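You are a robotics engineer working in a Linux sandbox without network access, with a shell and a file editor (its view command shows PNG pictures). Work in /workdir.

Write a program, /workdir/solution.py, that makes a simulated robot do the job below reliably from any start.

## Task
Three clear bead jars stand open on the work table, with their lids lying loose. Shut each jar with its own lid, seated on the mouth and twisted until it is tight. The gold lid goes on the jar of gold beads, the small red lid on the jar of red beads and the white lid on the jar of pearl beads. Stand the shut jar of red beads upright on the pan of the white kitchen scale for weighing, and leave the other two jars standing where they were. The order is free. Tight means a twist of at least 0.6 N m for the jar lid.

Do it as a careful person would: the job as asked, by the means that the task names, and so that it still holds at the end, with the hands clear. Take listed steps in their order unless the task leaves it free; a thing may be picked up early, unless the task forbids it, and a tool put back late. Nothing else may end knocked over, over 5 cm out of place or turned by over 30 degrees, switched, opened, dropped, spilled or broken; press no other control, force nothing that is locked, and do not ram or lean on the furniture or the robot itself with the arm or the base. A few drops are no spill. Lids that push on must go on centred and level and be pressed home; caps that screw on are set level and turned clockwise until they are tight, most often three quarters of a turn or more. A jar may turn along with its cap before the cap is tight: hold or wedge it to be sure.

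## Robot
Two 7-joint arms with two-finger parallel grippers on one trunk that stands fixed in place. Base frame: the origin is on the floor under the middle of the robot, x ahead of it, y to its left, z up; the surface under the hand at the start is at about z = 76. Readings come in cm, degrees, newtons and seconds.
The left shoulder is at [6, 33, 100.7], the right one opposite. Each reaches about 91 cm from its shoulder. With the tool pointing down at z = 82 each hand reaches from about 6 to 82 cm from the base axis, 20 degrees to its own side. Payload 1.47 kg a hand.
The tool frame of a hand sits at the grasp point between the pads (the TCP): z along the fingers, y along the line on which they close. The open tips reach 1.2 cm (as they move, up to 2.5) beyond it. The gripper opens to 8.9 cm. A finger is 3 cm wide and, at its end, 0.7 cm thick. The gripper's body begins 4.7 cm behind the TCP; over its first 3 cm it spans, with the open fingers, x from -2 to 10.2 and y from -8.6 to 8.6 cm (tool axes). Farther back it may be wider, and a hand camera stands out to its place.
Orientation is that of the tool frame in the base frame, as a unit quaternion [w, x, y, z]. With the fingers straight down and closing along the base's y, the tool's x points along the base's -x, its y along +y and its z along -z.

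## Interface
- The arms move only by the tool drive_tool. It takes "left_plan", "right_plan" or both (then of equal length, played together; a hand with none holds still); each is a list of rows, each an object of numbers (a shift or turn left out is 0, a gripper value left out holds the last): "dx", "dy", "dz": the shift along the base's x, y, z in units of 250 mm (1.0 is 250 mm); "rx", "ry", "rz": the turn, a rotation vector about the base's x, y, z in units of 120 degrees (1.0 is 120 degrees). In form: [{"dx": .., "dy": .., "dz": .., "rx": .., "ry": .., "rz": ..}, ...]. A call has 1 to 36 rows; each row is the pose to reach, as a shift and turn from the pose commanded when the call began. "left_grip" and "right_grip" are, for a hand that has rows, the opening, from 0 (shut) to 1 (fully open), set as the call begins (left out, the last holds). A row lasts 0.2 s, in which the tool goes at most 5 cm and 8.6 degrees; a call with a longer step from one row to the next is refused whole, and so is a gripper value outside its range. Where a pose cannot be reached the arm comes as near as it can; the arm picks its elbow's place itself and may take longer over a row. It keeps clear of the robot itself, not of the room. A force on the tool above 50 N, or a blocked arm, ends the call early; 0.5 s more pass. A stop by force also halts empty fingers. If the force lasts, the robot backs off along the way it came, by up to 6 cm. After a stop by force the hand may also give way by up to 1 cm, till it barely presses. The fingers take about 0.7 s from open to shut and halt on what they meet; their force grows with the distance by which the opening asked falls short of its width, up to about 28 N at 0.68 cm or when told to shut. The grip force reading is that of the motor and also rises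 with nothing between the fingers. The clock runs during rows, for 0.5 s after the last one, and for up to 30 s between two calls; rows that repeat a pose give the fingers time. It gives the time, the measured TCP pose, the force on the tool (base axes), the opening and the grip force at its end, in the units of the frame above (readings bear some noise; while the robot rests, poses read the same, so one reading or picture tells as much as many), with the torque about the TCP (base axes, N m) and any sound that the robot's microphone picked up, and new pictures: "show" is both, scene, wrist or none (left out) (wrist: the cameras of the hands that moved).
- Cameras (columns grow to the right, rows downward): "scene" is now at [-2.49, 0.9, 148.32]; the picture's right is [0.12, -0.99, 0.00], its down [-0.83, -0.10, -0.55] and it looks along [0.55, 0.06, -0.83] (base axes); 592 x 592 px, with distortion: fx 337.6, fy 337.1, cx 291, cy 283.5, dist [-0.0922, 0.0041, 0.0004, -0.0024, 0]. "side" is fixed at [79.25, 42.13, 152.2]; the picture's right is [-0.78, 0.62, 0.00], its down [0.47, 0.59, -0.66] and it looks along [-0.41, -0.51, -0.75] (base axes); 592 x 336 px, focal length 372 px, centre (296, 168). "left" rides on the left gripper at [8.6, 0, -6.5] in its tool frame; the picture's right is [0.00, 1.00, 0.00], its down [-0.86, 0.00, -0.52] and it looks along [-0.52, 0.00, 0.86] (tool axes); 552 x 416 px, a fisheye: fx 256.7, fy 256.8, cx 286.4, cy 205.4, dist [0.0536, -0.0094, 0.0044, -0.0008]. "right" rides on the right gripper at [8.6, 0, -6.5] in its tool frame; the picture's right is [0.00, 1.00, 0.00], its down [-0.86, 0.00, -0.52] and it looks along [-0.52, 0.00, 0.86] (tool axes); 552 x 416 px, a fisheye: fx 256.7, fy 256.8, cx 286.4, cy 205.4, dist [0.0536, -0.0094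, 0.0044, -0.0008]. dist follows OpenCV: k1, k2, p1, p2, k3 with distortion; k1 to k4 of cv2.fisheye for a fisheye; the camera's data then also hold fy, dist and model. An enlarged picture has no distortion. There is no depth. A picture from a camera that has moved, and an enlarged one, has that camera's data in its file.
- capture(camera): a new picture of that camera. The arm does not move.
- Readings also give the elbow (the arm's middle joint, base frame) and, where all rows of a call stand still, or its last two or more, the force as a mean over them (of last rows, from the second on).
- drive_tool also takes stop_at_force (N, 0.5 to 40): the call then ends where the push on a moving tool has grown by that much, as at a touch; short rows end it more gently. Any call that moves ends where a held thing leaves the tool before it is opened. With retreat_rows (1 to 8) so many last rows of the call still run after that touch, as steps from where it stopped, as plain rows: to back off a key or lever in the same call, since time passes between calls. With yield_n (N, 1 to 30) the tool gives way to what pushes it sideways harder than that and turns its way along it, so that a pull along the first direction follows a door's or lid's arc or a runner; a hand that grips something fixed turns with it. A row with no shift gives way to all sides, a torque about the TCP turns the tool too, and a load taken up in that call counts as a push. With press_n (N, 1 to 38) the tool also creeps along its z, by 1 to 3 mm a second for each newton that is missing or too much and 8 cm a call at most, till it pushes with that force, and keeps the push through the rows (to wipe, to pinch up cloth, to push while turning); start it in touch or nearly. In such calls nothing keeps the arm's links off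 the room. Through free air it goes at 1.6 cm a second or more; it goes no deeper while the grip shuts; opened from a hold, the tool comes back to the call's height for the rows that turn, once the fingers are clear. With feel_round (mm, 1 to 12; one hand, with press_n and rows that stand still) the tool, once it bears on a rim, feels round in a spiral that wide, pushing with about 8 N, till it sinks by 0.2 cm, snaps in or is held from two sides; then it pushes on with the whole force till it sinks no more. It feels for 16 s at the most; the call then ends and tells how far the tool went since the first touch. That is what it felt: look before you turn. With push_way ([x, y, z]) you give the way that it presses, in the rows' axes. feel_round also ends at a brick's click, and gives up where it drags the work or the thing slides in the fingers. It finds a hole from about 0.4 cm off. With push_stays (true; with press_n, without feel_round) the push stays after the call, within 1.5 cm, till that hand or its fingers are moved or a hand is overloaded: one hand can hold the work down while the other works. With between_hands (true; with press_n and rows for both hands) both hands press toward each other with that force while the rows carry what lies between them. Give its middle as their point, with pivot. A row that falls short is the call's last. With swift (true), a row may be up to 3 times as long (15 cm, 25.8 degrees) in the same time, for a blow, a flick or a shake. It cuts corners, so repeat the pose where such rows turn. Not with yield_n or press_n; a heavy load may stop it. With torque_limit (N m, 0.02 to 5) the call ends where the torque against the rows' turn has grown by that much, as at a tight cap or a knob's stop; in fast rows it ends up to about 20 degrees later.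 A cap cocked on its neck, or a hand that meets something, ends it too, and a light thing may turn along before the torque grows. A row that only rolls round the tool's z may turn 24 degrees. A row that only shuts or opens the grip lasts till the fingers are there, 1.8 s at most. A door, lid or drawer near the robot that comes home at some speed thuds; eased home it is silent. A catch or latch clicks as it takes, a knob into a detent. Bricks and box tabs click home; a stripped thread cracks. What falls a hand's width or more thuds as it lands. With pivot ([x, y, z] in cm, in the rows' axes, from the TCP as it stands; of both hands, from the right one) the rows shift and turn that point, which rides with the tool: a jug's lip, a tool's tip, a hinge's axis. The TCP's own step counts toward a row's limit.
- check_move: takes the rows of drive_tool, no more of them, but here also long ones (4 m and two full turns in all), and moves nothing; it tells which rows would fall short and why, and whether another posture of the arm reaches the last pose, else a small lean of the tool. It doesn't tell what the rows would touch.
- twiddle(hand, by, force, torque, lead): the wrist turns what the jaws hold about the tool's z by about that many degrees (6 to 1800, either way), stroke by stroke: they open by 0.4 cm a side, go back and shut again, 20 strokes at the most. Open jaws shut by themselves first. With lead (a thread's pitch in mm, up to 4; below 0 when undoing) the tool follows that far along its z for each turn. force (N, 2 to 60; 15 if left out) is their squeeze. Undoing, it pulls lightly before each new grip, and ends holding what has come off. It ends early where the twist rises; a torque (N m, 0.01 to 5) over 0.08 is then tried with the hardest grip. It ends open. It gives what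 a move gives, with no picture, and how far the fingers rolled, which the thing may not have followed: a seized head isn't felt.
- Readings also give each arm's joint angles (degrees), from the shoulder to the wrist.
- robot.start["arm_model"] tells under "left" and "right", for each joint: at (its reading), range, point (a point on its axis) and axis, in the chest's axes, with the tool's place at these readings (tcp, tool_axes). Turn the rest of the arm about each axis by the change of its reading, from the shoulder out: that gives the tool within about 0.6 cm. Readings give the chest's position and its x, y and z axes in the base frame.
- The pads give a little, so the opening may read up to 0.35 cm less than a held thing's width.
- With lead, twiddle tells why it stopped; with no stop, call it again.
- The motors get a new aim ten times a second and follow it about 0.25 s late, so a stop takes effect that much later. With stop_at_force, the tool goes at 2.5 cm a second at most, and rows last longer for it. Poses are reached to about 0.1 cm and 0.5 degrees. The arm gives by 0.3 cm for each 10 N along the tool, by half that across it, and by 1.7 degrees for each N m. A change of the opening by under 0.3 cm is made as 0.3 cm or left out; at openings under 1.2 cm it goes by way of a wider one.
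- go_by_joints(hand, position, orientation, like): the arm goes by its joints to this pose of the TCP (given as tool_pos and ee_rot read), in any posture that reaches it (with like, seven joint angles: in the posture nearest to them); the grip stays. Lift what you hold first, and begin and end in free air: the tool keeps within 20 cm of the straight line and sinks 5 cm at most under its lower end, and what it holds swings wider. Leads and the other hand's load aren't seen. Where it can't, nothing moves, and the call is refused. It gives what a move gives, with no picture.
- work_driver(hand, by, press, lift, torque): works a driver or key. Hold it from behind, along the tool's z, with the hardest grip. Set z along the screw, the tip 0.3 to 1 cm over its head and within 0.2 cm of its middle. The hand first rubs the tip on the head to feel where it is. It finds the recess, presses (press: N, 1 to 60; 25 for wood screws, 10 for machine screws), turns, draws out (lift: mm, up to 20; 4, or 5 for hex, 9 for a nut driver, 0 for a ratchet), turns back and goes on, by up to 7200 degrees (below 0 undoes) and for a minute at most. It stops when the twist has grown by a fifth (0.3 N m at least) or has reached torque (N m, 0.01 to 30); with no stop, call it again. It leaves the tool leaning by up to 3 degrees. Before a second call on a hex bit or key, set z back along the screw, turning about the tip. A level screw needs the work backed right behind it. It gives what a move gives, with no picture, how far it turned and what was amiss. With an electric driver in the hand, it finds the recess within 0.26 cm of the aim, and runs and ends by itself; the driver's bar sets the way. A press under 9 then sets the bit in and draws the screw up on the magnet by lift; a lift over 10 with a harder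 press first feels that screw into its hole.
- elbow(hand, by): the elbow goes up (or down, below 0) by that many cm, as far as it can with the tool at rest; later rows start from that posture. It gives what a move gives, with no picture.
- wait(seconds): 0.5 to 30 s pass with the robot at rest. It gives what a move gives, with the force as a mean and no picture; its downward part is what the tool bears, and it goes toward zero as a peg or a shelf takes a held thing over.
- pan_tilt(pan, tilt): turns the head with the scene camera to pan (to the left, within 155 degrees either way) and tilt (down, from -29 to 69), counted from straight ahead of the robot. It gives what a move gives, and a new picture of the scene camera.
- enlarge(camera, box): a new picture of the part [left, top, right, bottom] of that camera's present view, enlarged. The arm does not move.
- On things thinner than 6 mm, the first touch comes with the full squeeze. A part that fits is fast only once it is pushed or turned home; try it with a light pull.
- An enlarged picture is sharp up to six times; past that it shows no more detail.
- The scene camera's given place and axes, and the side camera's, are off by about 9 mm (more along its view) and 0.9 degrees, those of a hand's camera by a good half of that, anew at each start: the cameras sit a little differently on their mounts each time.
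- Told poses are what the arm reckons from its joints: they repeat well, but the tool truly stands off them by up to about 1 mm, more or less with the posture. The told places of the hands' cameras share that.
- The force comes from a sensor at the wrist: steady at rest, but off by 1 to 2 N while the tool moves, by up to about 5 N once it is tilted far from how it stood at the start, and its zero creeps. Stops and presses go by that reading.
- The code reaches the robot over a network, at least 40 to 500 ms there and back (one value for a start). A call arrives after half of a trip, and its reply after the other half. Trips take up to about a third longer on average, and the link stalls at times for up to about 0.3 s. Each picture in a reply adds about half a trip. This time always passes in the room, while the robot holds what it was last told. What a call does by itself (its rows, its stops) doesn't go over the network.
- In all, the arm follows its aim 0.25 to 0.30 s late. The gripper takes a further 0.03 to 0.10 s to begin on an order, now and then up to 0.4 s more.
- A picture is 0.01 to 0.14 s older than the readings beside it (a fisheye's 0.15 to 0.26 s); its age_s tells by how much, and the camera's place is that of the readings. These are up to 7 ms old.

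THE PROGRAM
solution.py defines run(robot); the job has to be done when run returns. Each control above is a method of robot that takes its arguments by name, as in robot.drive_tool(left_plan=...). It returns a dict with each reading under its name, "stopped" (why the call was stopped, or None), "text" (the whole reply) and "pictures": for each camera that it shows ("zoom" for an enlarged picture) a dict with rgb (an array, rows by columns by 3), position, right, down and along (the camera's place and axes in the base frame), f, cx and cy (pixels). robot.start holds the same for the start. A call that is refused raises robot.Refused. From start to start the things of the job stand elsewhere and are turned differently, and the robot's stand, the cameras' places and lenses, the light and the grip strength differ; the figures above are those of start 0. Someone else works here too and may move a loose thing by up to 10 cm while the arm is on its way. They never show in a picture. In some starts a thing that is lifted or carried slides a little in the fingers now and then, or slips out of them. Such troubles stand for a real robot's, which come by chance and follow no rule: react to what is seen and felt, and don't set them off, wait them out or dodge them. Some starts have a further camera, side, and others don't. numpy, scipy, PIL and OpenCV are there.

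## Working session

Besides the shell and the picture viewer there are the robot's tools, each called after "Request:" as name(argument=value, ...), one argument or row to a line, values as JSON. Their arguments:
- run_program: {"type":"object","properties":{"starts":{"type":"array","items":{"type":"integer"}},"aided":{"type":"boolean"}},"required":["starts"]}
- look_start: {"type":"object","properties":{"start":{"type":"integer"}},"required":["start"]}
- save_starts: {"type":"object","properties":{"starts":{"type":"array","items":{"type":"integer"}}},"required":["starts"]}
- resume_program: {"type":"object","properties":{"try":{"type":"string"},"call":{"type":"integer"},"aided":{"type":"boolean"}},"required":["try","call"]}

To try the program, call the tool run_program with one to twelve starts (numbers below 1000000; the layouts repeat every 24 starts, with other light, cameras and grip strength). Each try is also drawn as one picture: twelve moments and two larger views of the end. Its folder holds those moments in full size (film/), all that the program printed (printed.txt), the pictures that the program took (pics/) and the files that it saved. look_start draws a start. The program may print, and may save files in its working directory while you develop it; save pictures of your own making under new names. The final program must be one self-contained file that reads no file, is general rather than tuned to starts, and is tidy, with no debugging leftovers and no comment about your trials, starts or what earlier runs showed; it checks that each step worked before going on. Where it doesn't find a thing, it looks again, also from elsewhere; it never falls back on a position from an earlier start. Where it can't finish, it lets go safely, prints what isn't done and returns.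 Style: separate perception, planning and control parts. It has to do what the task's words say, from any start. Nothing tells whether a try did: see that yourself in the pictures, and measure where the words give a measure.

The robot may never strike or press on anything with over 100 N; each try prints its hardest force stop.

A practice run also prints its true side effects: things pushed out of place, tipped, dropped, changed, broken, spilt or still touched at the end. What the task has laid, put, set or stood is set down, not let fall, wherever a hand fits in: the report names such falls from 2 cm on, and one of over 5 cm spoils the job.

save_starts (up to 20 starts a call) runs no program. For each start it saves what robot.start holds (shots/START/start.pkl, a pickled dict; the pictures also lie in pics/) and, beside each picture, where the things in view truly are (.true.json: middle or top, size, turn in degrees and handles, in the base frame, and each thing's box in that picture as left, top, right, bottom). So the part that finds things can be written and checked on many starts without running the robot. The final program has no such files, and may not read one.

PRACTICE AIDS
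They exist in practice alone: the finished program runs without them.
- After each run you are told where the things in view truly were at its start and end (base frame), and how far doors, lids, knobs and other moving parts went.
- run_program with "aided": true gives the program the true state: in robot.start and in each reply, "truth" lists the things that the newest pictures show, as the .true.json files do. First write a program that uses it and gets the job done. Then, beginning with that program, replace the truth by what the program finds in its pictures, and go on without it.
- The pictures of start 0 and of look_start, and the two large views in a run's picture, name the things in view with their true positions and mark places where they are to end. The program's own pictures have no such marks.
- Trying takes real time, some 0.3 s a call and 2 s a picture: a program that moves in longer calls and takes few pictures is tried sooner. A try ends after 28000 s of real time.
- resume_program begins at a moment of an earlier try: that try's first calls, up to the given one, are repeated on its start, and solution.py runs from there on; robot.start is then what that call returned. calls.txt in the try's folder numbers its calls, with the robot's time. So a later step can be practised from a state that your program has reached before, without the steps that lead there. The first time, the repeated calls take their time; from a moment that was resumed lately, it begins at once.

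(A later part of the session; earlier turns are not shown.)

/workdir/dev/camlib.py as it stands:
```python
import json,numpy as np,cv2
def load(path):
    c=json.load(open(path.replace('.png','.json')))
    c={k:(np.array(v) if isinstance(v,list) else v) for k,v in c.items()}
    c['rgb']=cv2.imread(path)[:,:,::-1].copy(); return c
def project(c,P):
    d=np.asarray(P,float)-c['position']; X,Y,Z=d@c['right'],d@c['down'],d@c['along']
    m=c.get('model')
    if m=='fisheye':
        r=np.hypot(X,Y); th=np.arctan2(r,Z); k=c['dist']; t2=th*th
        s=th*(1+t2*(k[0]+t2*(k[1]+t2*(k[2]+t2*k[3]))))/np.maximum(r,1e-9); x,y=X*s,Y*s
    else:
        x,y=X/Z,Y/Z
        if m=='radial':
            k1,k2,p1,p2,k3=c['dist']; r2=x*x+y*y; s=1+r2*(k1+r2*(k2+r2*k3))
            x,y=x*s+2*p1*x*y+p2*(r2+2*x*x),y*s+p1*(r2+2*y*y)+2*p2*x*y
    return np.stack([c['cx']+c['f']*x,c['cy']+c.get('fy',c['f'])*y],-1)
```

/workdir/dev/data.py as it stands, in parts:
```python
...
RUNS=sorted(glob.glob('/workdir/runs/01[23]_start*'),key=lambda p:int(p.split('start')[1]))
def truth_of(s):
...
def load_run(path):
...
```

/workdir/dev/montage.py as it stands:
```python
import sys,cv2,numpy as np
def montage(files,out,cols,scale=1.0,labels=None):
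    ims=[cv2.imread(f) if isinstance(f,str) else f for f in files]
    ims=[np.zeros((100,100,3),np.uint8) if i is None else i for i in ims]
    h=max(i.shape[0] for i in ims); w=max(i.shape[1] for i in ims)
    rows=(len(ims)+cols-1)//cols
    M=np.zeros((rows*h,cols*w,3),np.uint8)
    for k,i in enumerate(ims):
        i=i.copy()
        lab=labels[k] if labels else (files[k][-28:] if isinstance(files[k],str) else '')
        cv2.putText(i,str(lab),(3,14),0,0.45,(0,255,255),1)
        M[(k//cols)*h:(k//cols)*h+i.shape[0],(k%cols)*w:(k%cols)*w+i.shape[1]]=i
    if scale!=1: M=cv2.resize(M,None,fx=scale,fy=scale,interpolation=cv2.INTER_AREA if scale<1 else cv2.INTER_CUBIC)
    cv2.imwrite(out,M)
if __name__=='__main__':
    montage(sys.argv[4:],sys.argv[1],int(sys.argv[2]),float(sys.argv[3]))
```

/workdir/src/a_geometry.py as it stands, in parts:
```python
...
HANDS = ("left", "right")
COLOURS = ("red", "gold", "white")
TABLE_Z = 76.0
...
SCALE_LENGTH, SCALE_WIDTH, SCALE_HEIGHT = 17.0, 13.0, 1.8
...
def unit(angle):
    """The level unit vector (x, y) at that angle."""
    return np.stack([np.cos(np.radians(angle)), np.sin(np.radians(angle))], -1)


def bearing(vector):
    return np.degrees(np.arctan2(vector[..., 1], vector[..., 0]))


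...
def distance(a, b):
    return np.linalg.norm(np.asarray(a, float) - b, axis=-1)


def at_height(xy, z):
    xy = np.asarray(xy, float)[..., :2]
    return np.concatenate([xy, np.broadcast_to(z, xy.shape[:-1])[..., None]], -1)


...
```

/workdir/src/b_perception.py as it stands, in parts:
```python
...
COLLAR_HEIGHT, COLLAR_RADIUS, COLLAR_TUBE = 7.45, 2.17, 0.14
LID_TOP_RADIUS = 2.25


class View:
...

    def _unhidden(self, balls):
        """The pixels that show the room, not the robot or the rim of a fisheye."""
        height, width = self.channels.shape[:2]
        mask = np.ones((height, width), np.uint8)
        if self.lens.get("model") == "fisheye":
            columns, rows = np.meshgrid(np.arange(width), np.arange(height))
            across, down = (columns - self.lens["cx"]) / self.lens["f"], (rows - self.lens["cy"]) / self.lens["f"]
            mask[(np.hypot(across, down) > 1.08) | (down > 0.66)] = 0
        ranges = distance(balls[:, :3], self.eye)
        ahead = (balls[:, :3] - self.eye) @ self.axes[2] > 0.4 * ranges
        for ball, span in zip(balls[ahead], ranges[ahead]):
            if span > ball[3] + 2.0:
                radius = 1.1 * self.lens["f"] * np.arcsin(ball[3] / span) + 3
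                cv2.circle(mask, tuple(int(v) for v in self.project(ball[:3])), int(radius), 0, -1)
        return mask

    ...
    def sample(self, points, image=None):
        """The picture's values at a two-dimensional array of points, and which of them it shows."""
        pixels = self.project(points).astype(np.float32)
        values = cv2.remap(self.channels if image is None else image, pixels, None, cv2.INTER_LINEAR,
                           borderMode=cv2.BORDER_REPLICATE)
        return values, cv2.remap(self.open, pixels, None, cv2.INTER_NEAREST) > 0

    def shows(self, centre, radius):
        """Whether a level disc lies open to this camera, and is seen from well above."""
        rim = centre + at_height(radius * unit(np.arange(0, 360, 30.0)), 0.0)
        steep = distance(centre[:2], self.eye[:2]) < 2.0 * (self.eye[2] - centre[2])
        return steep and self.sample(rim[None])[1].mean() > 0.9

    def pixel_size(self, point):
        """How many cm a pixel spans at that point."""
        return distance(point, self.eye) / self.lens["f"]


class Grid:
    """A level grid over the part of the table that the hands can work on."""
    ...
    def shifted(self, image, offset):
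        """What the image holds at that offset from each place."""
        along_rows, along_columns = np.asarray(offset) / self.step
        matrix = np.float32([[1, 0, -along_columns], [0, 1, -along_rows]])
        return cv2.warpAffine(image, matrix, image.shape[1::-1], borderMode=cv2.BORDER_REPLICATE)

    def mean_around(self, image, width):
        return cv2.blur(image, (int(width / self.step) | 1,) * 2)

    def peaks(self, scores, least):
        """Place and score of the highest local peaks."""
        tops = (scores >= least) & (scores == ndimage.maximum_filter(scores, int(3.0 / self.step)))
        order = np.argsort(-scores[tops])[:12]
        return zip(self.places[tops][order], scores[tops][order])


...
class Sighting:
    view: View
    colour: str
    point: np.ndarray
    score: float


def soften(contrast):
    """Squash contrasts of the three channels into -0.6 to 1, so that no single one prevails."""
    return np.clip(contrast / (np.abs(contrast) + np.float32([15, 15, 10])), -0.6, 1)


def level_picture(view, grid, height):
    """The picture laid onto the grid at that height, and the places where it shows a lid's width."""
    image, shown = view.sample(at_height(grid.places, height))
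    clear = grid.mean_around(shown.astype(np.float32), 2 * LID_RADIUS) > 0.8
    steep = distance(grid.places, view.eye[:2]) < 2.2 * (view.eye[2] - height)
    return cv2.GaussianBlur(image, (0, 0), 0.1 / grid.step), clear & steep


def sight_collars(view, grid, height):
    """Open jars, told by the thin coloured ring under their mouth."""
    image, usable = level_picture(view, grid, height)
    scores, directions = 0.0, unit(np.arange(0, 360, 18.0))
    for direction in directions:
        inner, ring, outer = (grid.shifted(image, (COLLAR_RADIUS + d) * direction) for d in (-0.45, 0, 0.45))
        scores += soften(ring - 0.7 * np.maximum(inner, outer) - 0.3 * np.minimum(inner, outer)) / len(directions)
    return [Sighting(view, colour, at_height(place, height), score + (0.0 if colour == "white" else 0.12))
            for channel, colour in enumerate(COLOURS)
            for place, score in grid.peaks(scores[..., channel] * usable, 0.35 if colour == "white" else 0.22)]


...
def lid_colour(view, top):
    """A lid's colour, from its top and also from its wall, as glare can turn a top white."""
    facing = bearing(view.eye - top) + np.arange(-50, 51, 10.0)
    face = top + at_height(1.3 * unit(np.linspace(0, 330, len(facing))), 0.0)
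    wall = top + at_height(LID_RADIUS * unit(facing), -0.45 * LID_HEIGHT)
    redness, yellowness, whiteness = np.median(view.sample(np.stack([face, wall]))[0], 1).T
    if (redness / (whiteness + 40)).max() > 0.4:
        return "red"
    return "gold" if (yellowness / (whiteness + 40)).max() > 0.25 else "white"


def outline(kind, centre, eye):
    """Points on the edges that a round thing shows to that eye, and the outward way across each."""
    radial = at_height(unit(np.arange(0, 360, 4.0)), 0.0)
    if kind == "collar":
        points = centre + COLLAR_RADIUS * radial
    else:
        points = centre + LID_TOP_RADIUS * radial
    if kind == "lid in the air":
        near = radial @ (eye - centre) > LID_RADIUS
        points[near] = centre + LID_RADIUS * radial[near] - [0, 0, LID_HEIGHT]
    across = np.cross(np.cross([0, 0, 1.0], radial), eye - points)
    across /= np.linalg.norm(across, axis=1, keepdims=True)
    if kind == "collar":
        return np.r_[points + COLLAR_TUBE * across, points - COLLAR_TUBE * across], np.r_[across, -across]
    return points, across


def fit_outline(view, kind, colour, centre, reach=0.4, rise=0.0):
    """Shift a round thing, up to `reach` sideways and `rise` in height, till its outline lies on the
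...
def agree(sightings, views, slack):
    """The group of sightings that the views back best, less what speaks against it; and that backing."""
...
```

View /tmp/m1.png

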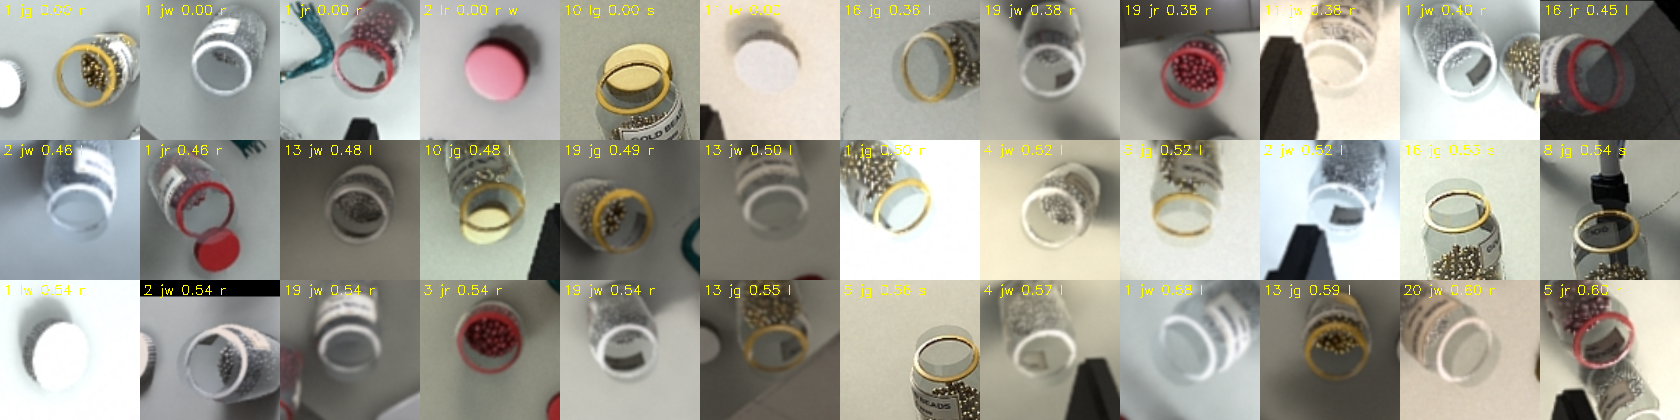

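```bash
cd /workdir && python3 - <<'E'
s=open('src/b_perception.py').read()
s=s.replace('''        inner, ring, outer = (grid.shifted(image, (COLLAR_RADIUS + d) * direction) for d in (-0.45, 0, 0.45))
        scores += soften(ring - 0.7 * np.maximum(inner, outer) - 0.3 * np.minimum(inner, outer)) / len(directions)
''','''        inner, ring_in, ring_out, outer = (grid.shifted(image, (COLLAR_RADIUS + d) * direction)
                                           for d in (-0.55, -0.08, 0.08, 0.55))
        ground = 0.7 * np.maximum(inner, outer) + 0.3 * np.minimum(inner, outer)
        scores += soften(np.maximum(ring_in, ring_out) - ground) / len(directions)
''')
s=s.replace('''    if (redness / (whiteness + 40)).max() > 0.4:
        return "red"
    return "gold" if (yellowness / (whiteness + 40)).max() > 0.25 else "white"
''','''    tints = [(redness / (whiteness + 40)).max(), (yellowness / (whiteness + 40)).max(), 0.22]
    return COLOURS[np.argmax(tints)]
''')
s=s.replace('''        """Whether a level disc lies open to this camera, and is seen from well above."""
        rim = centre + at_height(radius * unit(np.arange(0, 360, 30.0)), 0.0)
        steep = distance(centre[:2], self.eye[:2]) < 2.0 * (self.eye[2] - centre[2])
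        return steep and self.sample(rim[None])[1].mean() > 0.9
''','''        """Whether a level disc lies open to this camera, and is seen in enough detail."""
        rim = centre + at_height(radius * unit(np.arange(0, 360, 30.0)), 0.0)
        return self.grain(centre) < 0.2 and self.sample(rim[None])[1].mean() > 0.9

    def grain(self, point):
        """How many cm of a level plane a pixel spans at that point, at the most."""
        return self.pixel_size(point) * distance(point, self.eye) / max(self.eye[2] - point[2], 0.1)
''')
s+='''

def calibrate(groups):
    """How the cameras truly sit on their mounts, from things that were seen from several places.
    Gives a shift and a turn for each camera, in its own axes."""
    sightings = [(number, s) for number, group in enumerate(groups) for s in group]
    cameras = ("scene",) + HANDS
    spread = np.repeat([[0.9, 0.016], [0.5, 0.009], [0.5, 0.009]], 3, axis=1)
    things = np.array([number for number, _ in sightings])
    mounts = np.array([cameras.index(s.view.camera) for _, s in sightings])
    eyes = np.array([s.view.told_eye for _, s in sightings])
    axes = np.array([s.view.told_axes for _, s in sightings])
    rays = np.array([s.view.axes @ (s.point - s.view.eye) for _, s in sightings])
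    heights = np.array([s.point[2] for _, s in sightings])
    noise = np.array([0.04 + 0.4 * s.view.grain(s.point) for _, s in sightings])

    def misfit(unknowns):
        errors, places = unknowns[:18].reshape(3, 6), unknowns[18:].reshape(-1, 2)
        true_eyes = eyes + np.einsum("ni,nij->nj", errors[mounts, :3], axes)
        true_rays = np.einsum("ni,nij->nj", Rotation.from_rotvec(errors[mounts, 3:]).apply(rays), axes)
        hits = true_eyes + true_rays * ((heights - true_eyes[:, 2]) / true_rays[:, 2])[:, None]
        return np.r_[((hits[:, :2] - places[things]) / noise[:, None]).ravel(), (errors / spread).ravel()]

    unknowns = np.r_[np.zeros(18), np.ravel([np.mean([s.point[:2] for s in group], 0) for group in groups])]
    for loss in ("soft_l1", "cauchy"):
        unknowns = optimize.least_squares(misfit, unknowns, loss=loss, f_scale=2.5, x_scale="jac").x
    return dict(zip(cameras, unknowns[:18].reshape(3, 6)))
'''
s=s.replace('''    def _unhidden(self, balls):''','''    def correct(self, error):
        """Allow for the shift and turn of the camera on its mount."""
        self.eye = self.told_eye + error[:3] @ self.told_axes
        self.axes = Rotation.from_rotvec(error[3:]).as_matrix().T @ self.told_axes

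    def _unhidden(self, balls):''')
open('src/b_perception.py','w').write(s)
E
cat > dev/t_cal.py <<'E'
exec(open('/workdir/dev/data.py').read())
import pickle
g=Grid(0.2); RES={}; CAL={}
KINDS=(('jar','collar',76+COLLAR_HEIGHT,sight_collars),('lid','lid',77.3,sight_lids))
for path in RUNS[:int(sys.argv[1])]:
    s,views,arms,L=load_run(path); T,S=truth_of(s); t=time.time()
    for it,slack in enumerate((dict(scene=4,left=1,right=1),dict(scene=.6,left=.5,right=.5))):
        G={};B={}
        for kind,ok,h,f in KINDS:
            A=[x for v in views for x in f(v,g,h)]
            for c in COLOURS:
                grp,b=agree([x for x in A if x.colour==c],views,slack); B[kind,c]=b
                grp=[x for x in grp if x.view.grain(x.point)<0.3]
                for x in grp: x.point,x.fit=fit_outline(x.view,ok,c,x.point)
                if grp: G[kind,c]=grp
        err=calibrate(list(G.values()))
        for grp in G.values():
            for x in grp: x.ray=x.view.axes@(x.point-x.view.eye)
        for v in views: v.correct(err[v.camera])
    CAL[s]=err; line=[]
    for k,grp in G.items():
        for x in grp:
            r=x.ray@x.view.axes; x.point=x.view.eye+r*(x.point[2]-x.view.eye[2])/r[2]
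            e=x.point[:2]-T[k]; u=unit(bearing(x.point-x.view.eye))
            RES.setdefault((k,x.view.camera=='scene'),[]).append([e@u,e[0]*u[1]-e[1]*u[0],x.fit,x.view.grain(x.point)])
        w=np.array([1/(0.04+0.4*x.view.grain(x.point))**2 for x in grp])
        line.append('%s%s %.1f %s'%(k[0][0],k[1][0],B[k],w@np.array([x.point[:2] for x in grp])/w.sum()-T[k]))
    print(s,' '.join(line),'%.1f'%(time.time()-t))
for k in sorted(RES):
    a=np.array(RES[k]); print(k,len(a),'median',np.median(a,0),'sd',a.std(0),'max',np.abs(a[:,:2]).max(0),'minfit %.2f'%a[:,2].min())
for c in ('scene','left','right'): print(c,np.array([CAL[s][c] for s in CAL]).std(0)*[1,1,1,57,57,57],np.array([CAL[s][c] for s in CAL]).mean(0)*[1,1,1,57,57,57])
pickle.dump(CAL,open('/tmp/cal.pkl','wb'))
E
python3 dev/t_cal.py 16
```

```text
0 jr 3.1 [0.01 0.12] jg 1.6 [0.05 0.08] jw 1.9 [0.05 0.16] lr 2.1 [-0.07  0.24] lg 2.0 [0.03 0.04] lw 2.3 [0.08 0.1 ] 10.5
1 jr 1.8 [-0.01 -0.03] jg 3.2 [ 0.03 -0.  ] jw 2.7 [0.05 0.02] lr 1.9 [-0.09  0.03] lg 2.3 [0.04 0.02] lw 2.6 [0.04 0.02] 10.0
2 jr 2.3 [-0.01 -0.01] jg 1.4 [0.05 0.02] jw 1.7 [ 0.06 -0.  ] lr 2.2 [ 0.01 -0.08] lg 1.8 [-0.02 -0.02] lw 2.5 [-0.01 -0.02] 9.5
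3 jr 2.6 [0.12 0.1 ] jg 1.2 [0.12 0.22] jw 2.0 [0.14 0.14] lr 2.1 [0.05 0.07] lg 1.7 [0.08 0.12] lw 2.7 [0.09 0.09] 9.6
4 jr 2.7 [-0.07  0.06] jg 2.2 [-0.02  0.09] jw 1.3 [ 0.04 -0.05] lr 2.2 [-0.07 -0.13] lg 2.0 [ 0.07 -0.07] lw 3.0 [0.05 0.  ] 9.9
5 jr 3.6 [ 0.01 -0.12] jg 1.6 [0.1  0.03] jw 2.1 [ 0.08 -0.11] lr 1.9 [-0.05 -0.18] lg 1.6 [0.09 0.08] lw 2.1 [0.05 0.04] 10.4
7 jr 2.8 [0.09 0.03] jg 1.3 [-0.    0.01] jw 2.3 [0.06 0.04] lr 2.1 [-0.01  0.11] lg 2.3 [ 0.   -0.02] lw 3.4 [ 0.07 -0.01] 10.0
8 jr 3.3 [-0.12 -0.02] jg 1.1 [-0.11 -0.06] jw 2.4 [-0.11  0.02] lr 2.3 [-0.18 -0.13] lg 1.4 [-0.13 -0.06] lw 2.4 [-0.09 -0.04] 10.3
9 jr 1.6 [-0.05 -0.16] jg 1.9 [-0.04  0.06] jw 1.7 [-0.05 -0.05] lr 1.8 [-0.16 -0.18] lg 2.1 [-0.15 -0.03] lw 3.3 [-0.11  0.06] 9.9
10 jr 1.2 [-0.05 -0.02] jg 1.1 [ 0.01 -0.02] jw 1.2 [-0.04 -0.  ] lr 2.2 [-0.07 -0.02] lg 1.3 [-0.04 -0.01] lw 3.2 [-0.04 -0.01] 10.0
11 jr 1.7 [ 0.19 -0.21] jg 1.3 [-0.   -0.16] jw 1.4 [ 0.13 -0.18] lr 2.2 [ 0.13 -0.27] lg 1.6 [ 0.01 -0.17] lw 1.8 [ 0.02 -0.22] 9.6
13 jr 1.5 [-0.13  0.17] jg 2.3 [-0.04  0.01] jw 1.2 [-0.04  0.18] lr 2.1 [-0.12  0.13] lg 1.1 [-0.21 -0.11] lw 1.9 [-0.05 -0.04] 9.8
16 jr 2.8 [-0.04 -0.01] jg 0.9 [-0.22  0.03] jw 1.1 [0.01 0.04] lr 1.9 [-0.04  0.04] lg 2.0 [-0.22 -0.03] lw 3.2 [-0.11 -0.02] 9.9
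19 jr 1.7 [-0.06 -0.09] jg 1.4 [-0.08 -0.08] jw 1.6 [-0.02 -0.08] lr 1.8 [-0.17 -0.01] lg 2.3 [-0.03 -0.09] lw 3.6 [-0.05 -0.1 ] 10.0
20 jr 2.4 [0.   0.04] jg 3.0 [0.11 0.02] jw 1.9 [0.1  0.03] lr 2.3 [-0.03  0.09] lg 2.4 [ 0.03 -0.02] lw 2.8 [ 0.1  -0.02] 10.3
22 jr 2.9 [-0.11 -0.05] jg 1.8 [-0.05  0.05] jw 1.8 [-0.07  0.  ] lr 2.6 [-0.05  0.09] lg 1.2 [-0.1   0.04] lw 1.7 [-0.09  0.02] 9.7
(('jar', 'gold'), False) 50 median [ 0.   -0.01  0.55  0.16] sd [0.08 0.08 0.07 0.05] max [0.22 0.29] minfit 0.35
(('jar', 'gold'), True) 18 median [ 0.01 -0.02  0.61  0.13] sd [0.09 0.07 0.06 0.03] max [0.23 0.16] minfit 0.46
(('jar', 'red'), False) 59 median [0.02 0.01 0.58 0.15] sd [0.1  0.09 0.06 0.06] max [0.26 0.29] minfit 0.41
(('jar', 'red'), True) 25 median [-0.01  0.01  0.69  0.12] sd [0.08 0.09 0.03 0.03] max [0.21 0.18] minfit 0.62
(('jar', 'white'), False) 56 median [0.05 0.   0.58 0.14] sd [0.11 0.09 0.08 0.05] max [0.35 0.2 ] minfit 0.40
(('jar', 'white'), True) 22 median [0.05 0.   0.75 0.13] sd [0.08 0.07 0.03 0.02] max [0.19 0.2 ] minfit 0.66
(('lid', 'gold'), False) 41 median [-0.03  0.02  0.84  0.17] sd [0.09 0.09 0.07 0.04] max [0.26 0.2 ] minfit 0.58
(('lid', 'gold'), True) 15 median [-0.02  0.    0.8   0.14] sd [0.1  0.07 0.03 0.01] max [0.22 0.2 ] minfit 0.73
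(('lid', 'red'), False) 44 median [-0.06  0.02  0.83  0.18] sd [0.12 0.1  0.06 0.04] max [0.33 0.33] minfit 0.52
(('lid', 'red'), True) 16 median [-0.08  0.02  0.85  0.15] sd [0.09 0.12 0.01 0.02] max [0.2  0.22] minfit 0.83
(('lid', 'white'), False) 74 median [-0.04  0.01  0.83  0.17] sd [0.09 0.07 0.07 0.05] max [0.24 0.18] minfit 0.57
(('lid', 'white'), True) 17 median [-0.05  0.01  0.91  0.12] sd [0.07 0.06 0.02 0.01] max [0.14 0.19] minfit 0.86
scene [0.31 0.43 0.92 0.4  0.48 0.46] [-0.18  0.15  0.04  0.21  0.03 -0.07]
left [0.28 0.28 0.56 0.27 0.26 0.29] [-0.07 -0.05 -0.11 -0.06  0.07  0.  ]
right [0.34 0.28 0.67 0.17 0.28 0.27] [ 0.14  0.13 -0.38 -0.1   0.   -0.02]
```

```bash
cd /workdir && cat > dev/t_rect.py <<'E'
exec(open('/workdir/dev/data.py').read())
CAL=pickle.load(open('/tmp/cal.pkl','rb')); ims=[];lab=[]
for path in RUNS:
    s,views,arms,L=load_run(path); T,S=truth_of(s)
    for v in views: v.correct(CAL[s][v.camera])
    g=Grid(0.1,S-[11,9],S+[11,9])
    for v in (views[1],views[5]):
        im,ok=v.sample(at_height(g.places,77.8),v.rgb); ims.append(im[::-1,::-1,::-1].copy()); lab.append(s)
M=np.mean([i.astype(float) for i in ims[::2]],0).astype(np.uint8)
big=cv2.resize(M,None,fx=2,fy=2)
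for k in range(-10,11,2):
    cv2.line(big,(0,int(220-20*k)),(8,int(220-20*k)),(0,0,255)); cv2.line(big,(int(180-20*k),0),(int(180-20*k),8),(0,0,255))
montage(ims[:16]+ims[16:32],'/tmp/a.png',8,0.62,labels=lab)
a=cv2.imread('/tmp/a.png'); o=np.zeros((max(a.shape[0],big.shape[0]),a.shape[1]+big.shape[1],3),np.uint8); o[:a.shape[0],:a.shape[1]]=a; o[:big.shape[0],a.shape[1]:]=big
cv2.imwrite('/tmp/m1.png',o)
G=M.mean(2)[::-1,::-1]
print('u profile at v=-1',[(round(-11+0.1*i,1),int(G[i,80])) for i in range(20,70,2)])
print('v profile at u=-5.7',[(round(-9+0.1*j,1),int(G[54,j])) for j in range(20,160,3)])
E
python3 dev/t_rect.py
```

```text
u profile at v=-1 [(-9.0, 36), (-8.8, 78), (-8.6, 124), (-8.4, 176), (-8.2, 197), (-8.0, 188), (-7.8, 148), (-7.6, 86), (-7.4, 95), (-7.2, 89), (-7.0, 88), (-6.8, 109), (-6.6, 129), (-6.4, 112), (-6.2, 60), (-6.0, 118), (-5.8, 146), (-5.6, 152), (-5.4, 185), (-5.2, 198), (-5.0, 198), (-4.8, 198), (-4.6, 197), (-4.4, 198), (-4.2, 198)]
v profile at u=-5.7 [(-7.0, 97), (-6.7, 88), (-6.4, 131), (-6.1, 188), (-5.8, 190), (-5.5, 189), (-5.2, 189), (-4.9, 178), (-4.6, 179), (-4.3, 160), (-4.0, 171), (-3.7, 190), (-3.4, 192), (-3.1, 187), (-2.8, 154), (-2.5, 151), (-2.2, 150), (-1.9, 150), (-1.6, 152), (-1.3, 151), (-1.0, 152), (-0.7, 153), (-0.4, 153), (-0.1, 154), (0.2, 155), (0.5, 147), (0.8, 144), (1.1, 136), (1.4, 156), (1.7, 156), (2.0, 156), (2.3, 156), (2.6, 156), (2.9, 164), (3.2, 200), (3.5, 201), (3.8, 202), (4.1, 201), (4.4, 201), (4.7, 202), (5.0, 202), (5.3, 203), (5.6, 204), (5.9, 204), (6.2, 204), (6.5, 201), (6.8, 115)]
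```

View /tmp/m1.png

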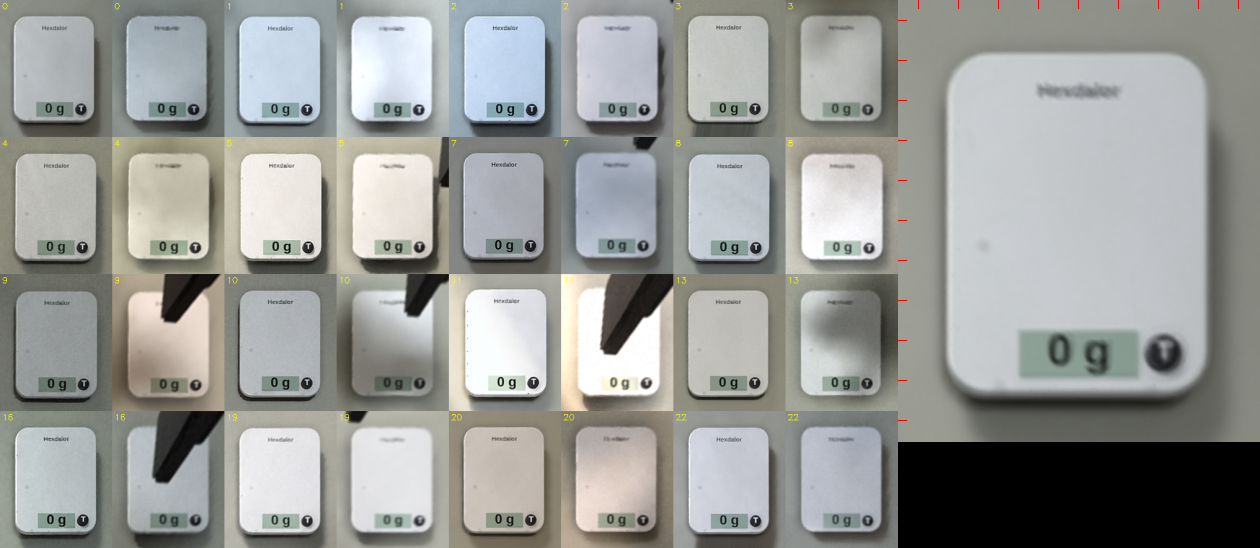

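```bash
cd /workdir && python3 - <<'E'
s=open('src/b_perception.py').read()
s=s.replace('''    score: float

''','''    score: float
    heading: float = 0.0

''',1)
s=s.replace('''LID_TOP_RADIUS = 2.25
''','''LID_TOP_RADIUS = 2.25
SCALE_BUTTON, SCALE_PAN = np.array([-6.7, -4.25]), np.array([1.8, 0.0])
''')
s=s.replace('''def outline(kind, centre, eye):''','''def scale_pattern():
    """Pairs of a lighter and a darker spot on the scale's top (its x runs away from the display):
    across its rim, round its display and round its button; and the weight of each pair."""
    half_x, half_y = SCALE_LENGTH / 2, SCALE_WIDTH / 2
    rim = [[(x, side * (half_y - 0.5)), (x, side * (half_y + 0.4))] for x in range(-6, 7, 2) for side in (-1, 1)]
    rim += [[(side * (half_x - 0.4), y), (side * (half_x + 0.4), y)] for y in (-4, -2, 0, 2, 4) for side in (-1, 1)]
    display = [[(-5.0, y), (-5.9, y)] for y in (-2.5, -1.5, 0, 1.5, 2.5)] + [[(x, 3.5), (x, 2.5)] for x in (-7.2, -6.2)]
    button = [[SCALE_BUTTON + 1.35 * way, SCALE_BUTTON + 0.65 * way] for way in unit(np.arange(-135, 46, 30.0))]
    weights = [np.full(len(part), share / len(part)) for part, share in ((rim, 0.5), (display, 0.25), (button, 0.25))]
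    return np.array(rim + display + button, float), np.concatenate(weights)


def turned(points, heading):
    """Level points of a thing's own frame, with the thing turned to that heading."""
    ahead = unit(heading)
    return points[..., :1] * ahead + points[..., 1:] * ahead[..., ::-1] * [-1, 1]


def sight_scale(view, grid, believed=None):
    """The kitchen scale, tried out round each dark spot that could be its button."""
    height = TABLE_Z + SCALE_HEIGHT
    pairs, weights = scale_pattern()
    smooth = cv2.GaussianBlur(view.channels[..., 2], (0, 0), 1.0)

    def best_of(centres, headings):
        spots = centres[:, None] + turned(pairs.reshape(-1, 2), headings[:, None])
        values, shown = (a.reshape(len(centres), -1, 2) for a in view.sample(at_height(spots, height), smooth))
        contrast, counted = values[..., 0] - values[..., 1], shown.all(2) * weights
        scores = (counted * contrast / (np.abs(contrast) + 12)).sum(1) / np.maximum(counted.sum(1), 0.6)
        best = np.argmax(scores)
        return centres[best], headings[best], scores[best]

    image, usable = level_picture(view, grid, height)
    spots = (grid.mean_around(image[..., 2], 3.0) - grid.mean_around(image[..., 2], 1.4)) * usable
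    headings = np.arange(-180, 180, 2.0)
    guesses = [best_of(place - turned(SCALE_BUTTON, headings), headings) for place, _ in grid.peaks(spots, 15.0, 30)]
    guesses = sorted(guesses, key=lambda guess: -guess[2])[:2] + ([(*believed, 0.0)] if believed else [])
    steps = np.array(list(itertools.product(range(-3, 4), repeat=3)), float)
    sightings = []
    for centre, heading, score in guesses:
        for size in (0.25, 0.08):
            centre, heading, score = best_of(centre + size * steps[:, :2], heading + 5 * size * steps[:, 2])
        if score > 0.45:
            sightings.append(Sighting(view, "white", at_height(centre, height), score, heading))
    return sightings


def outline(kind, centre, eye):''')
s=s.replace("def peaks(self, scores, least):","def peaks(self, scores, least, count=12):").replace("[:12]\n        return zip","[:count]\n        return zip")
s+='''

def carve_clutter(views, grid, heights):
    """Which cells over the table may hold something: those that lie on an edge in all the pictures
    that show them, where free air has a plain background in some."""
    busy, plain = np.zeros((2, len(heights)) + grid.shape)
    for view in views:
        smooth = cv2.GaussianBlur(view.channels, (0, 0), 1.3)
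        slope = np.sqrt(sum(np.gradient(smooth, axis=axis) ** 2 for axis in (0, 1)).sum(2)) / (smooth[..., 2] + 60)
        edges = slope > max(0.02, 3.0 * np.median(slope[view.open > 0]))
        to_edge = cv2.distanceTransform((~edges).astype(np.uint8), cv2.DIST_L2, 3)
        for level, height in enumerate(heights):
            cells = at_height(grid.places, height)
            pixels, shown = view.sample(cells, to_edge)
            size = view.pixel_size(cells)
            shown &= size < 0.25
            busy[level] += shown & (pixels * size < 0.6 * grid.step)
            plain[level] += shown & (pixels * size >= 0.6 * grid.step)
    return np.moveaxis((busy >= 2) & (plain <= 0.2 * busy), 0, 2)
'''
open('src/b_perception.py','w').write(s)
E
cat > dev/t_scale.py <<'E'
exec(open('/workdir/dev/data.py').read())
CAL=pickle.load(open('/tmp/cal.pkl','rb')); ims=[];lab=[]; g=Grid(0.2); g1=Grid(1.0); H=np.arange(76.,106)
for path in RUNS:
    s,views,arms,L=load_run(path); T,S=truth_of(s); out=[]; t=time.time()
    for v in views:
        v.correct(CAL[s][v.camera])
        for x in sight_scale(v,g)[:2]:
            e=distance(x.point[:2],S); out.append('%s%.2f(%.1f,%.0f)'%('' if e<1 else '!!',x.score,e,x.heading))
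    t1=time.time(); occ=carve_clutter(views,g1,H)
    print(s,' '.join(out),'%.1f %.1f'%(t1-t,time.time()-t1))
    top=np.where(occ.any(2),len(H)-1-np.argmax(occ[:,:,::-1],2),-1)
    im=cv2.applyColorMap(np.uint8(np.clip(top*8+20,0,255)),cv2.COLORMAP_JET); im[top<0]=255; im[top==0]=200
    im=cv2.resize(im[::-1,::-1],None,fx=3.5,fy=3.5,interpolation=cv2.INTER_NEAREST)
    for k,p in T.items(): cv2.circle(im,(int((58.5-p[1])*3.5),int((100.5-p[0])*3.5)),14 if k[0]=='jar' else 11,(0,0,0),1)
    ims.append(im); lab.append(s)
montage(ims,'/tmp/m1.png',4,1.0,labels=lab)
E
python3 dev/t_scale.py
```

```text
0 !!0.56(82.7,103) !!0.54(101.0,6) 0.86(0.3,1) !!0.55(62.2,-70) !!0.64(74.0,-41) !!0.54(92.3,-22) !!0.57(55.2,-63) !!0.51(57.0,130) !!0.69(66.3,-110) !!0.68(65.9,-114) 0.86(0.4,2) !!0.58(57.1,-53) 0.79(0.4,1) !!0.56(48.0,11) 0.87(0.3,0) !!0.58(27.7,0) 0.6 0.3
1 !!0.69(88.8,93) !!0.59(86.1,94) 0.88(0.2,2) !!0.57(47.9,-172) !!0.61(50.6,-90) !!0.60(90.2,-40) !!0.54(97.3,-11) !!0.55(54.0,-66) !!0.58(65.9,-112) !!0.59(77.5,-78) 0.89(0.1,1) !!0.59(61.4,-60) 0.79(0.4,1) !!0.58(2.5,177) 0.87(0.0,-0) !!0.55(41.0,173) 0.5 0.2
2 !!0.52(75.8,-159) !!0.59(86.0,93) 0.88(0.0,2) !!0.51(59.0,-38) 0.85(0.4,2) !!0.60(74.6,-38) !!0.60(72.8,-33) !!0.59(54.2,-56) 0.78(0.1,1) !!0.55(42.8,-47) 0.87(0.1,0) !!0.62(57.3,-52) 0.82(0.1,1) !!0.60(47.9,2) 0.86(0.2,-1) !!0.48(44.3,72) 0.6 0.3
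3 !!0.64(21.9,-126) !!0.49(34.5,-77) 0.87(0.1,1) !!0.60(74.8,-90) !!0.56(1.7,-82) !!0.64(62.0,-86) !!0.56(73.3,-172) !!0.55(2.8,-175) !!0.55(73.5,104) 0.85(0.1,0) !!0.50(53.9,-14) 0.81(0.2,0) !!0.57(2.8,-181) 0.87(0.1,-0) !!0.54(23.5,7) 0.6 0.3
4 !!0.51(88.2,112) !!0.52(21.0,-162) 0.86(0.2,2) !!0.60(31.1,96) 0.84(0.4,1) !!0.62(73.8,-44) !!0.57(72.7,-32) !!0.56(55.6,-57) 0.78(0.4,1) !!0.50(65.8,107) 0.88(0.1,0) !!0.60(57.9,-52) 0.83(0.3,0) !!0.50(36.3,81) 0.85(0.3,-1) !!0.48(53.4,-12) 0.5 0.2
5 !!0.63(88.4,96) !!0.63(89.5,5) 0.88(0.4,0) !!0.55(25.4,-2) 0.83(0.1,1) !!0.60(86.0,-36) !!0.59(89.6,32) !!0.51(78.4,175) 0.79(0.1,2) !!0.55(15.9,-182) 0.88(0.1,1) !!0.56(56.1,-52) 0.87(0.1,0) !!0.63(3.0,4) 0.88(0.2,-0) !!0.58(33.4,105) 0.6 0.2
7 !!0.55(76.6,-80) !!0.54(34.3,-78) 0.86(0.2,0) !!0.56(33.2,102) !!0.63(90.4,-30) !!0.56(86.0,-30) !!0.56(75.2,-164) !!0.55(91.3,-28) 0.77(0.1,1) !!0.50(76.3,83) 0.86(0.2,1) !!0.50(47.9,133) 0.81(0.2,0) !!0.52(47.8,-0) 0.78(0.2,1) !!0.64(67.0,-28) 0.5 0.2
8 !!0.53(75.7,-84) !!0.51(78.1,119) 0.88(0.2,2) !!0.51(59.2,-28) !!0.64(74.9,-84) !!0.60(59.7,-81) !!0.63(58.8,-51) !!0.56(96.2,-10) !!0.54(56.4,-107) !!0.49(68.8,-87) 0.89(0.3,0) !!0.53(57.2,-52) 0.81(0.4,1) !!0.57(48.1,2) 0.88(0.3,0) !!0.53(55.7,141) 0.5 0.2
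9 !!0.58(88.5,89) !!0.50(93.2,82) 0.84(0.1,2) !!0.48(50.3,120) !!0.55(34.4,-38) !!0.54(2.4,-86) !!0.54(91.4,-25) !!0.51(95.6,10) !!0.57(78.7,111) !!0.53(66.6,-93) 0.84(0.3,1) !!0.58(32.8,110) !!0.58(34.3,108) !!0.50(30.3,24) !!0.55(53.3,132) !!0.53(50.0,134) 0.6 0.3
10 !!0.61(88.1,-2) !!0.60(88.3,92) 0.86(0.2,0) !!0.59(42.6,94) !!0.54(2.0,-87) !!0.50(19.9,-166) !!0.53(95.4,-1) !!0.52(89.5,32) 0.80(0.5,2) !!0.58(35.0,117) 0.78(0.1,1) !!0.60(56.4,16) 0.83(0.1,-0) !!0.52(35.3,-68) 0.60(0.1,0) !!0.49(48.4,-160) 0.5 0.2
11 !!0.61(98.6,-0) !!0.61(88.4,95) 0.87(0.3,1) !!0.54(40.8,17) !!0.51(52.1,-88) !!0.48(97.0,96) !!0.55(75.1,-81) !!0.60(74.6,-86) !!0.50(1.6,-92) !!0.50(71.0,-65) 0.81(0.3,0) !!0.52(58.5,158) !!0.52(29.3,40) !!0.54(34.6,62) !!0.59(16.1,180) !!0.50(31.1,114) 0.5 0.2
13 0.86(0.3,2) !!0.55(34.2,104) 0.81(0.1,1) !!0.50(73.2,-43) 0.84(0.2,0) !!0.49(73.7,-32) 0.63(0.2,3) !!0.52(2.1,-85) 0.84(0.2,1) !!0.50(58.0,-49) 0.88(0.1,0) !!0.52(41.4,0) 0.86(0.2,0) !!0.53(26.3,-61) 0.5 0.2
16 !!0.65(88.2,95) !!0.57(85.6,92) 0.87(0.1,2) !!0.49(37.6,42) !!0.57(55.9,92) !!0.50(56.1,-79) !!0.57(95.6,5) !!0.59(73.5,-96) !!0.47(71.6,-66) 0.85(0.1,2) !!0.52(47.4,166) !!0.53(35.9,96) !!0.51(34.3,-64) 0.84(0.1,1) !!0.49(46.9,-147) 0.5 0.2
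19 !!0.56(88.6,90) !!0.50(92.9,82) 0.88(0.1,2) !!0.50(57.8,99) !!0.53(100.2,-40) !!0.54(2.6,-89) !!0.50(74.3,-88) !!0.51(13.6,-131) !!0.63(85.8,97) !!0.55(47.3,-118) 0.86(0.2,1) !!0.50(29.7,85) 0.77(0.3,2) !!0.56(48.1,2) !!0.57(56.2,140) !!0.51(55.0,-43) 0.5 0.3
20 !!0.60(88.5,-1) !!0.59(88.3,94) 0.87(0.2,2) !!0.53(48.5,145) !!0.61(91.1,-27) !!0.58(71.8,-129) !!0.58(5.3,-82) !!0.55(95.4,4) !!0.56(28.5,-104) !!0.52(68.4,93) 0.87(0.2,1) !!0.55(55.6,-55) 0.79(0.2,0) !!0.47(47.6,3) 0.87(0.2,0) !!0.55(48.4,-6) 0.5 0.2
22 !!0.64(93.8,56) !!0.60(91.1,92) 0.88(0.2,2) !!0.52(14.2,-172) !!0.55(50.7,120) !!0.52(60.3,-76) 0.87(0.2,0) !!0.68(75.2,-36) !!0.53(66.9,-105) !!0.47(70.8,-18) 0.86(0.1,0) !!0.63(15.9,176) 0.80(0.2,0) 0.87(0.1,0) !!0.64(60.3,-22) 0.5 0.2
```

View /tmp/m1.png

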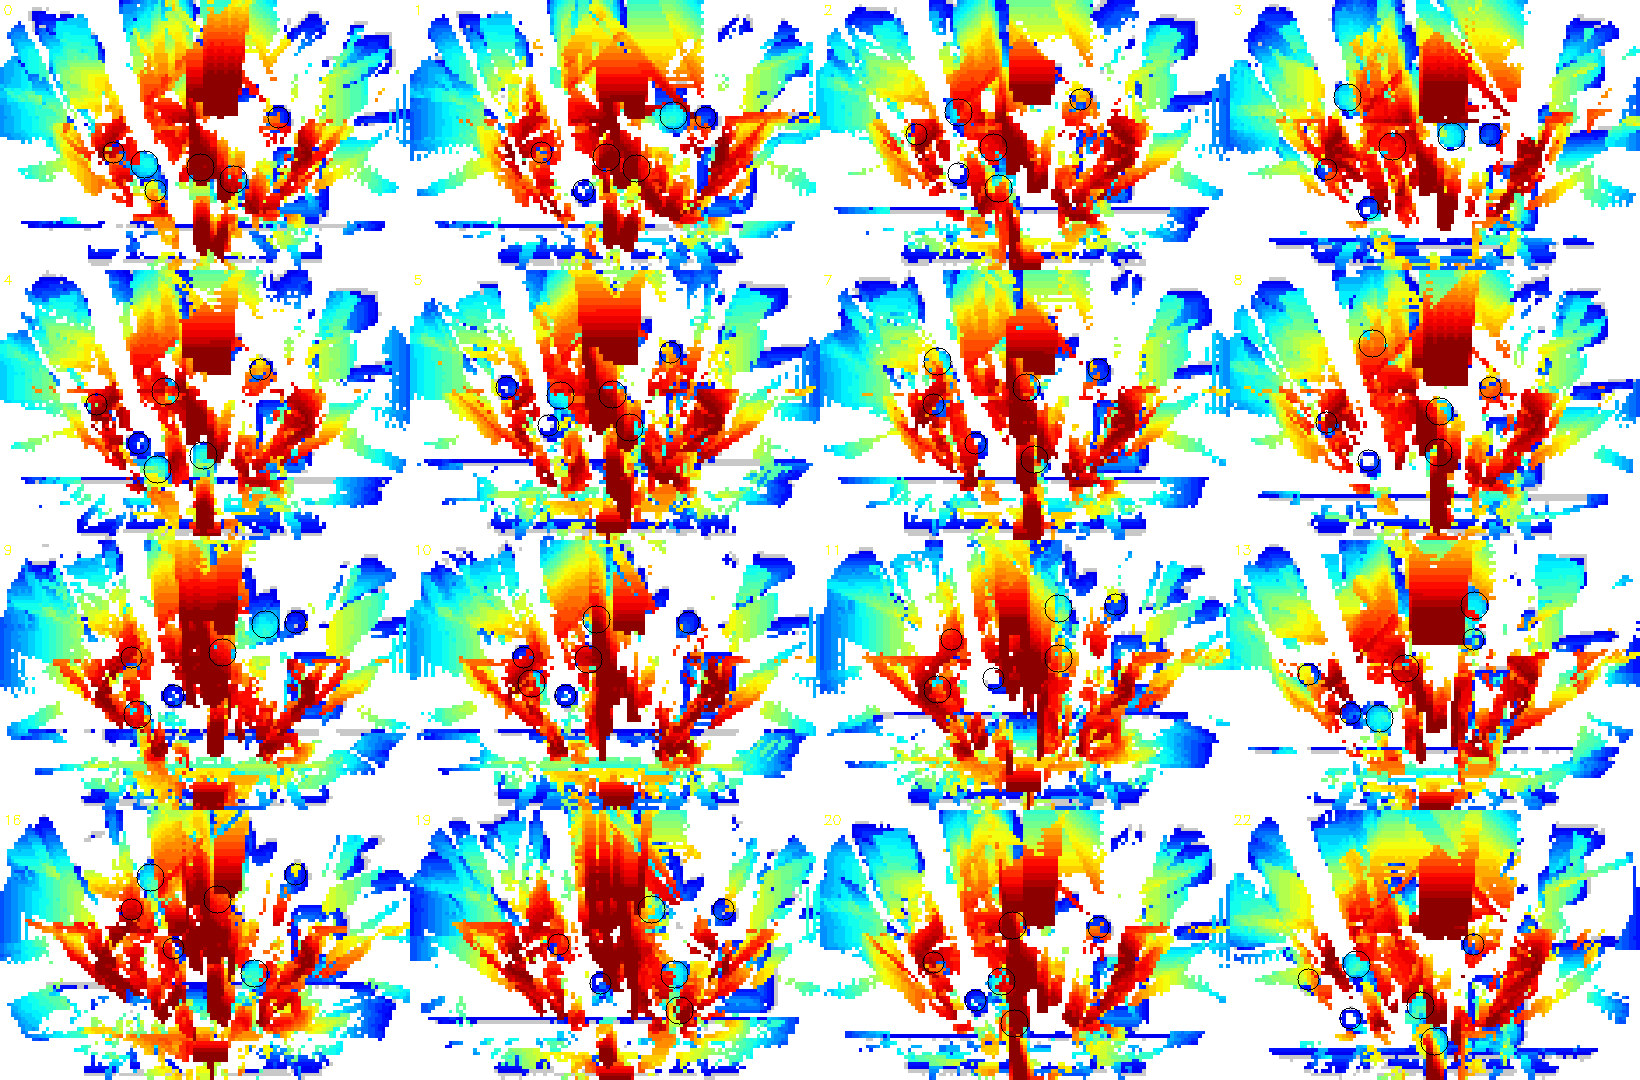

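```bash
cd /workdir && python3 - <<'E'
s=open('src/b_perception.py').read()
s=s[:s.index('def carve_clutter')]+'''def carve_clutter(views, grid, heights, explained):
    """Which cells over the table may hold something unknown. Such a cell lies on an edge in all the
    pictures that show it (free air has a plain background in some), and rests on another such cell."""
    busy, plain = np.zeros((2,) + grid.shape + (len(heights),))
    for view in views:
        smooth = cv2.GaussianBlur(view.channels, (0, 0), 1.3)
        slope = np.sqrt(sum(np.gradient(smooth, axis=axis) ** 2 for axis in (0, 1)).sum(2)) / (smooth[..., 2] + 60)
        edges = slope > max(0.025, 3.0 * np.median(slope[view.open > 0]))
        to_edge = cv2.distanceTransform((~edges).astype(np.uint8), cv2.DIST_L2, 3)
        for level, height in enumerate(heights):
            cells = at_height(grid.places, height)
            pixels, shown = view.sample(cells, to_edge)
            size = view.pixel_size(cells)
            near_edge = pixels * size < 0.5 * grid.step
            busy[..., level] += shown & (size < 0.25) & near_edge
            plain[..., level] += shown & (size < 0.25) & ~near_edge
    filled = (busy >= 2) & (plain <= 0.2 * busy) & ~explained
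    for level in range(1, len(heights)):
        below = filled[..., level - 1]
        filled[..., level] &= ndimage.binary_dilation(below) if level % 2 else below
    return filled
'''
s=s.replace('''        if score > 0.45:
            sightings.append(Sighting(view, "white", at_height(centre, height), score, heading))
''','''        pan, shown = view.sample(at_height(centre + turned(Grid(0.5, (-3, -5), (5, 5)).places, heading), height), smooth)
        steps_across = np.abs(np.diff(pan, 2, axis=0))[shown[1:-1]]
        if score > 0.6 and shown.mean() > 0.3 and np.percentile(steps_across, 80) < 8.0:
            sightings.append(Sighting(view, "white", at_height(centre, height), score, heading))
''')
open('src/b_perception.py','w').write(s)
s=open('dev/t_scale.py').read()
s=s.replace("t1=time.time(); occ=carve_clutter(views,g1,H)","""t1=time.time(); ex=np.zeros(g1.shape+(len(H),),bool)
    for k,p in T.items(): ex[distance(g1.places,p)<(4.2 if k[0]=='jar' else 3.8),:(12 if k[0]=='jar' else 5)]=True
    ex[(np.abs(g1.places-S)<[10,8]).all(2),:5]=True
    occ=carve_clutter(views,g1,H,ex)""").replace("out.append('%s%.2f(%.1f,%.0f)'%('' if e<1 else '!!',x.score,e,x.heading))","out.append('%s%.2f'%('' if e<1 else '!!',x.score))")
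open('dev/t_scale.py','w').write(s)
E
python3 dev/t_scale.py
```

```text
0 0.86 !!0.64 !!0.69 !!0.68 0.86 0.79 0.87 0.6 0.3
1 0.88 0.89 0.79 0.87 0.5 0.3
2 0.88 0.85 0.78 0.87 0.82 0.86 0.6 0.3
3 0.87 !!0.64 0.85 0.81 0.87 0.5 0.2
4 0.86 0.84 0.78 0.88 0.83 0.85 0.5 0.2
5 0.88 0.83 0.79 0.88 0.87 !!0.63 0.88 0.5 0.3
7 0.86 0.77 0.86 0.81 0.78 !!0.64 0.6 0.3
8 0.88 !!0.64 !!0.60 0.89 0.81 0.88 0.6 0.3
9 0.84 0.84 0.5 0.3
10 0.86 0.80 0.78 0.83 0.6 0.3
11 0.87 0.5 0.3
13 0.86 0.81 0.84 0.63 0.84 0.88 0.86 0.6 0.3
16 0.87 0.85 0.84 0.5 0.3
19 0.88 0.86 0.6 0.3
20 0.87 0.87 0.79 0.87 0.5 0.2
22 0.88 0.87 0.86 0.80 0.87 0.5 0.3
```

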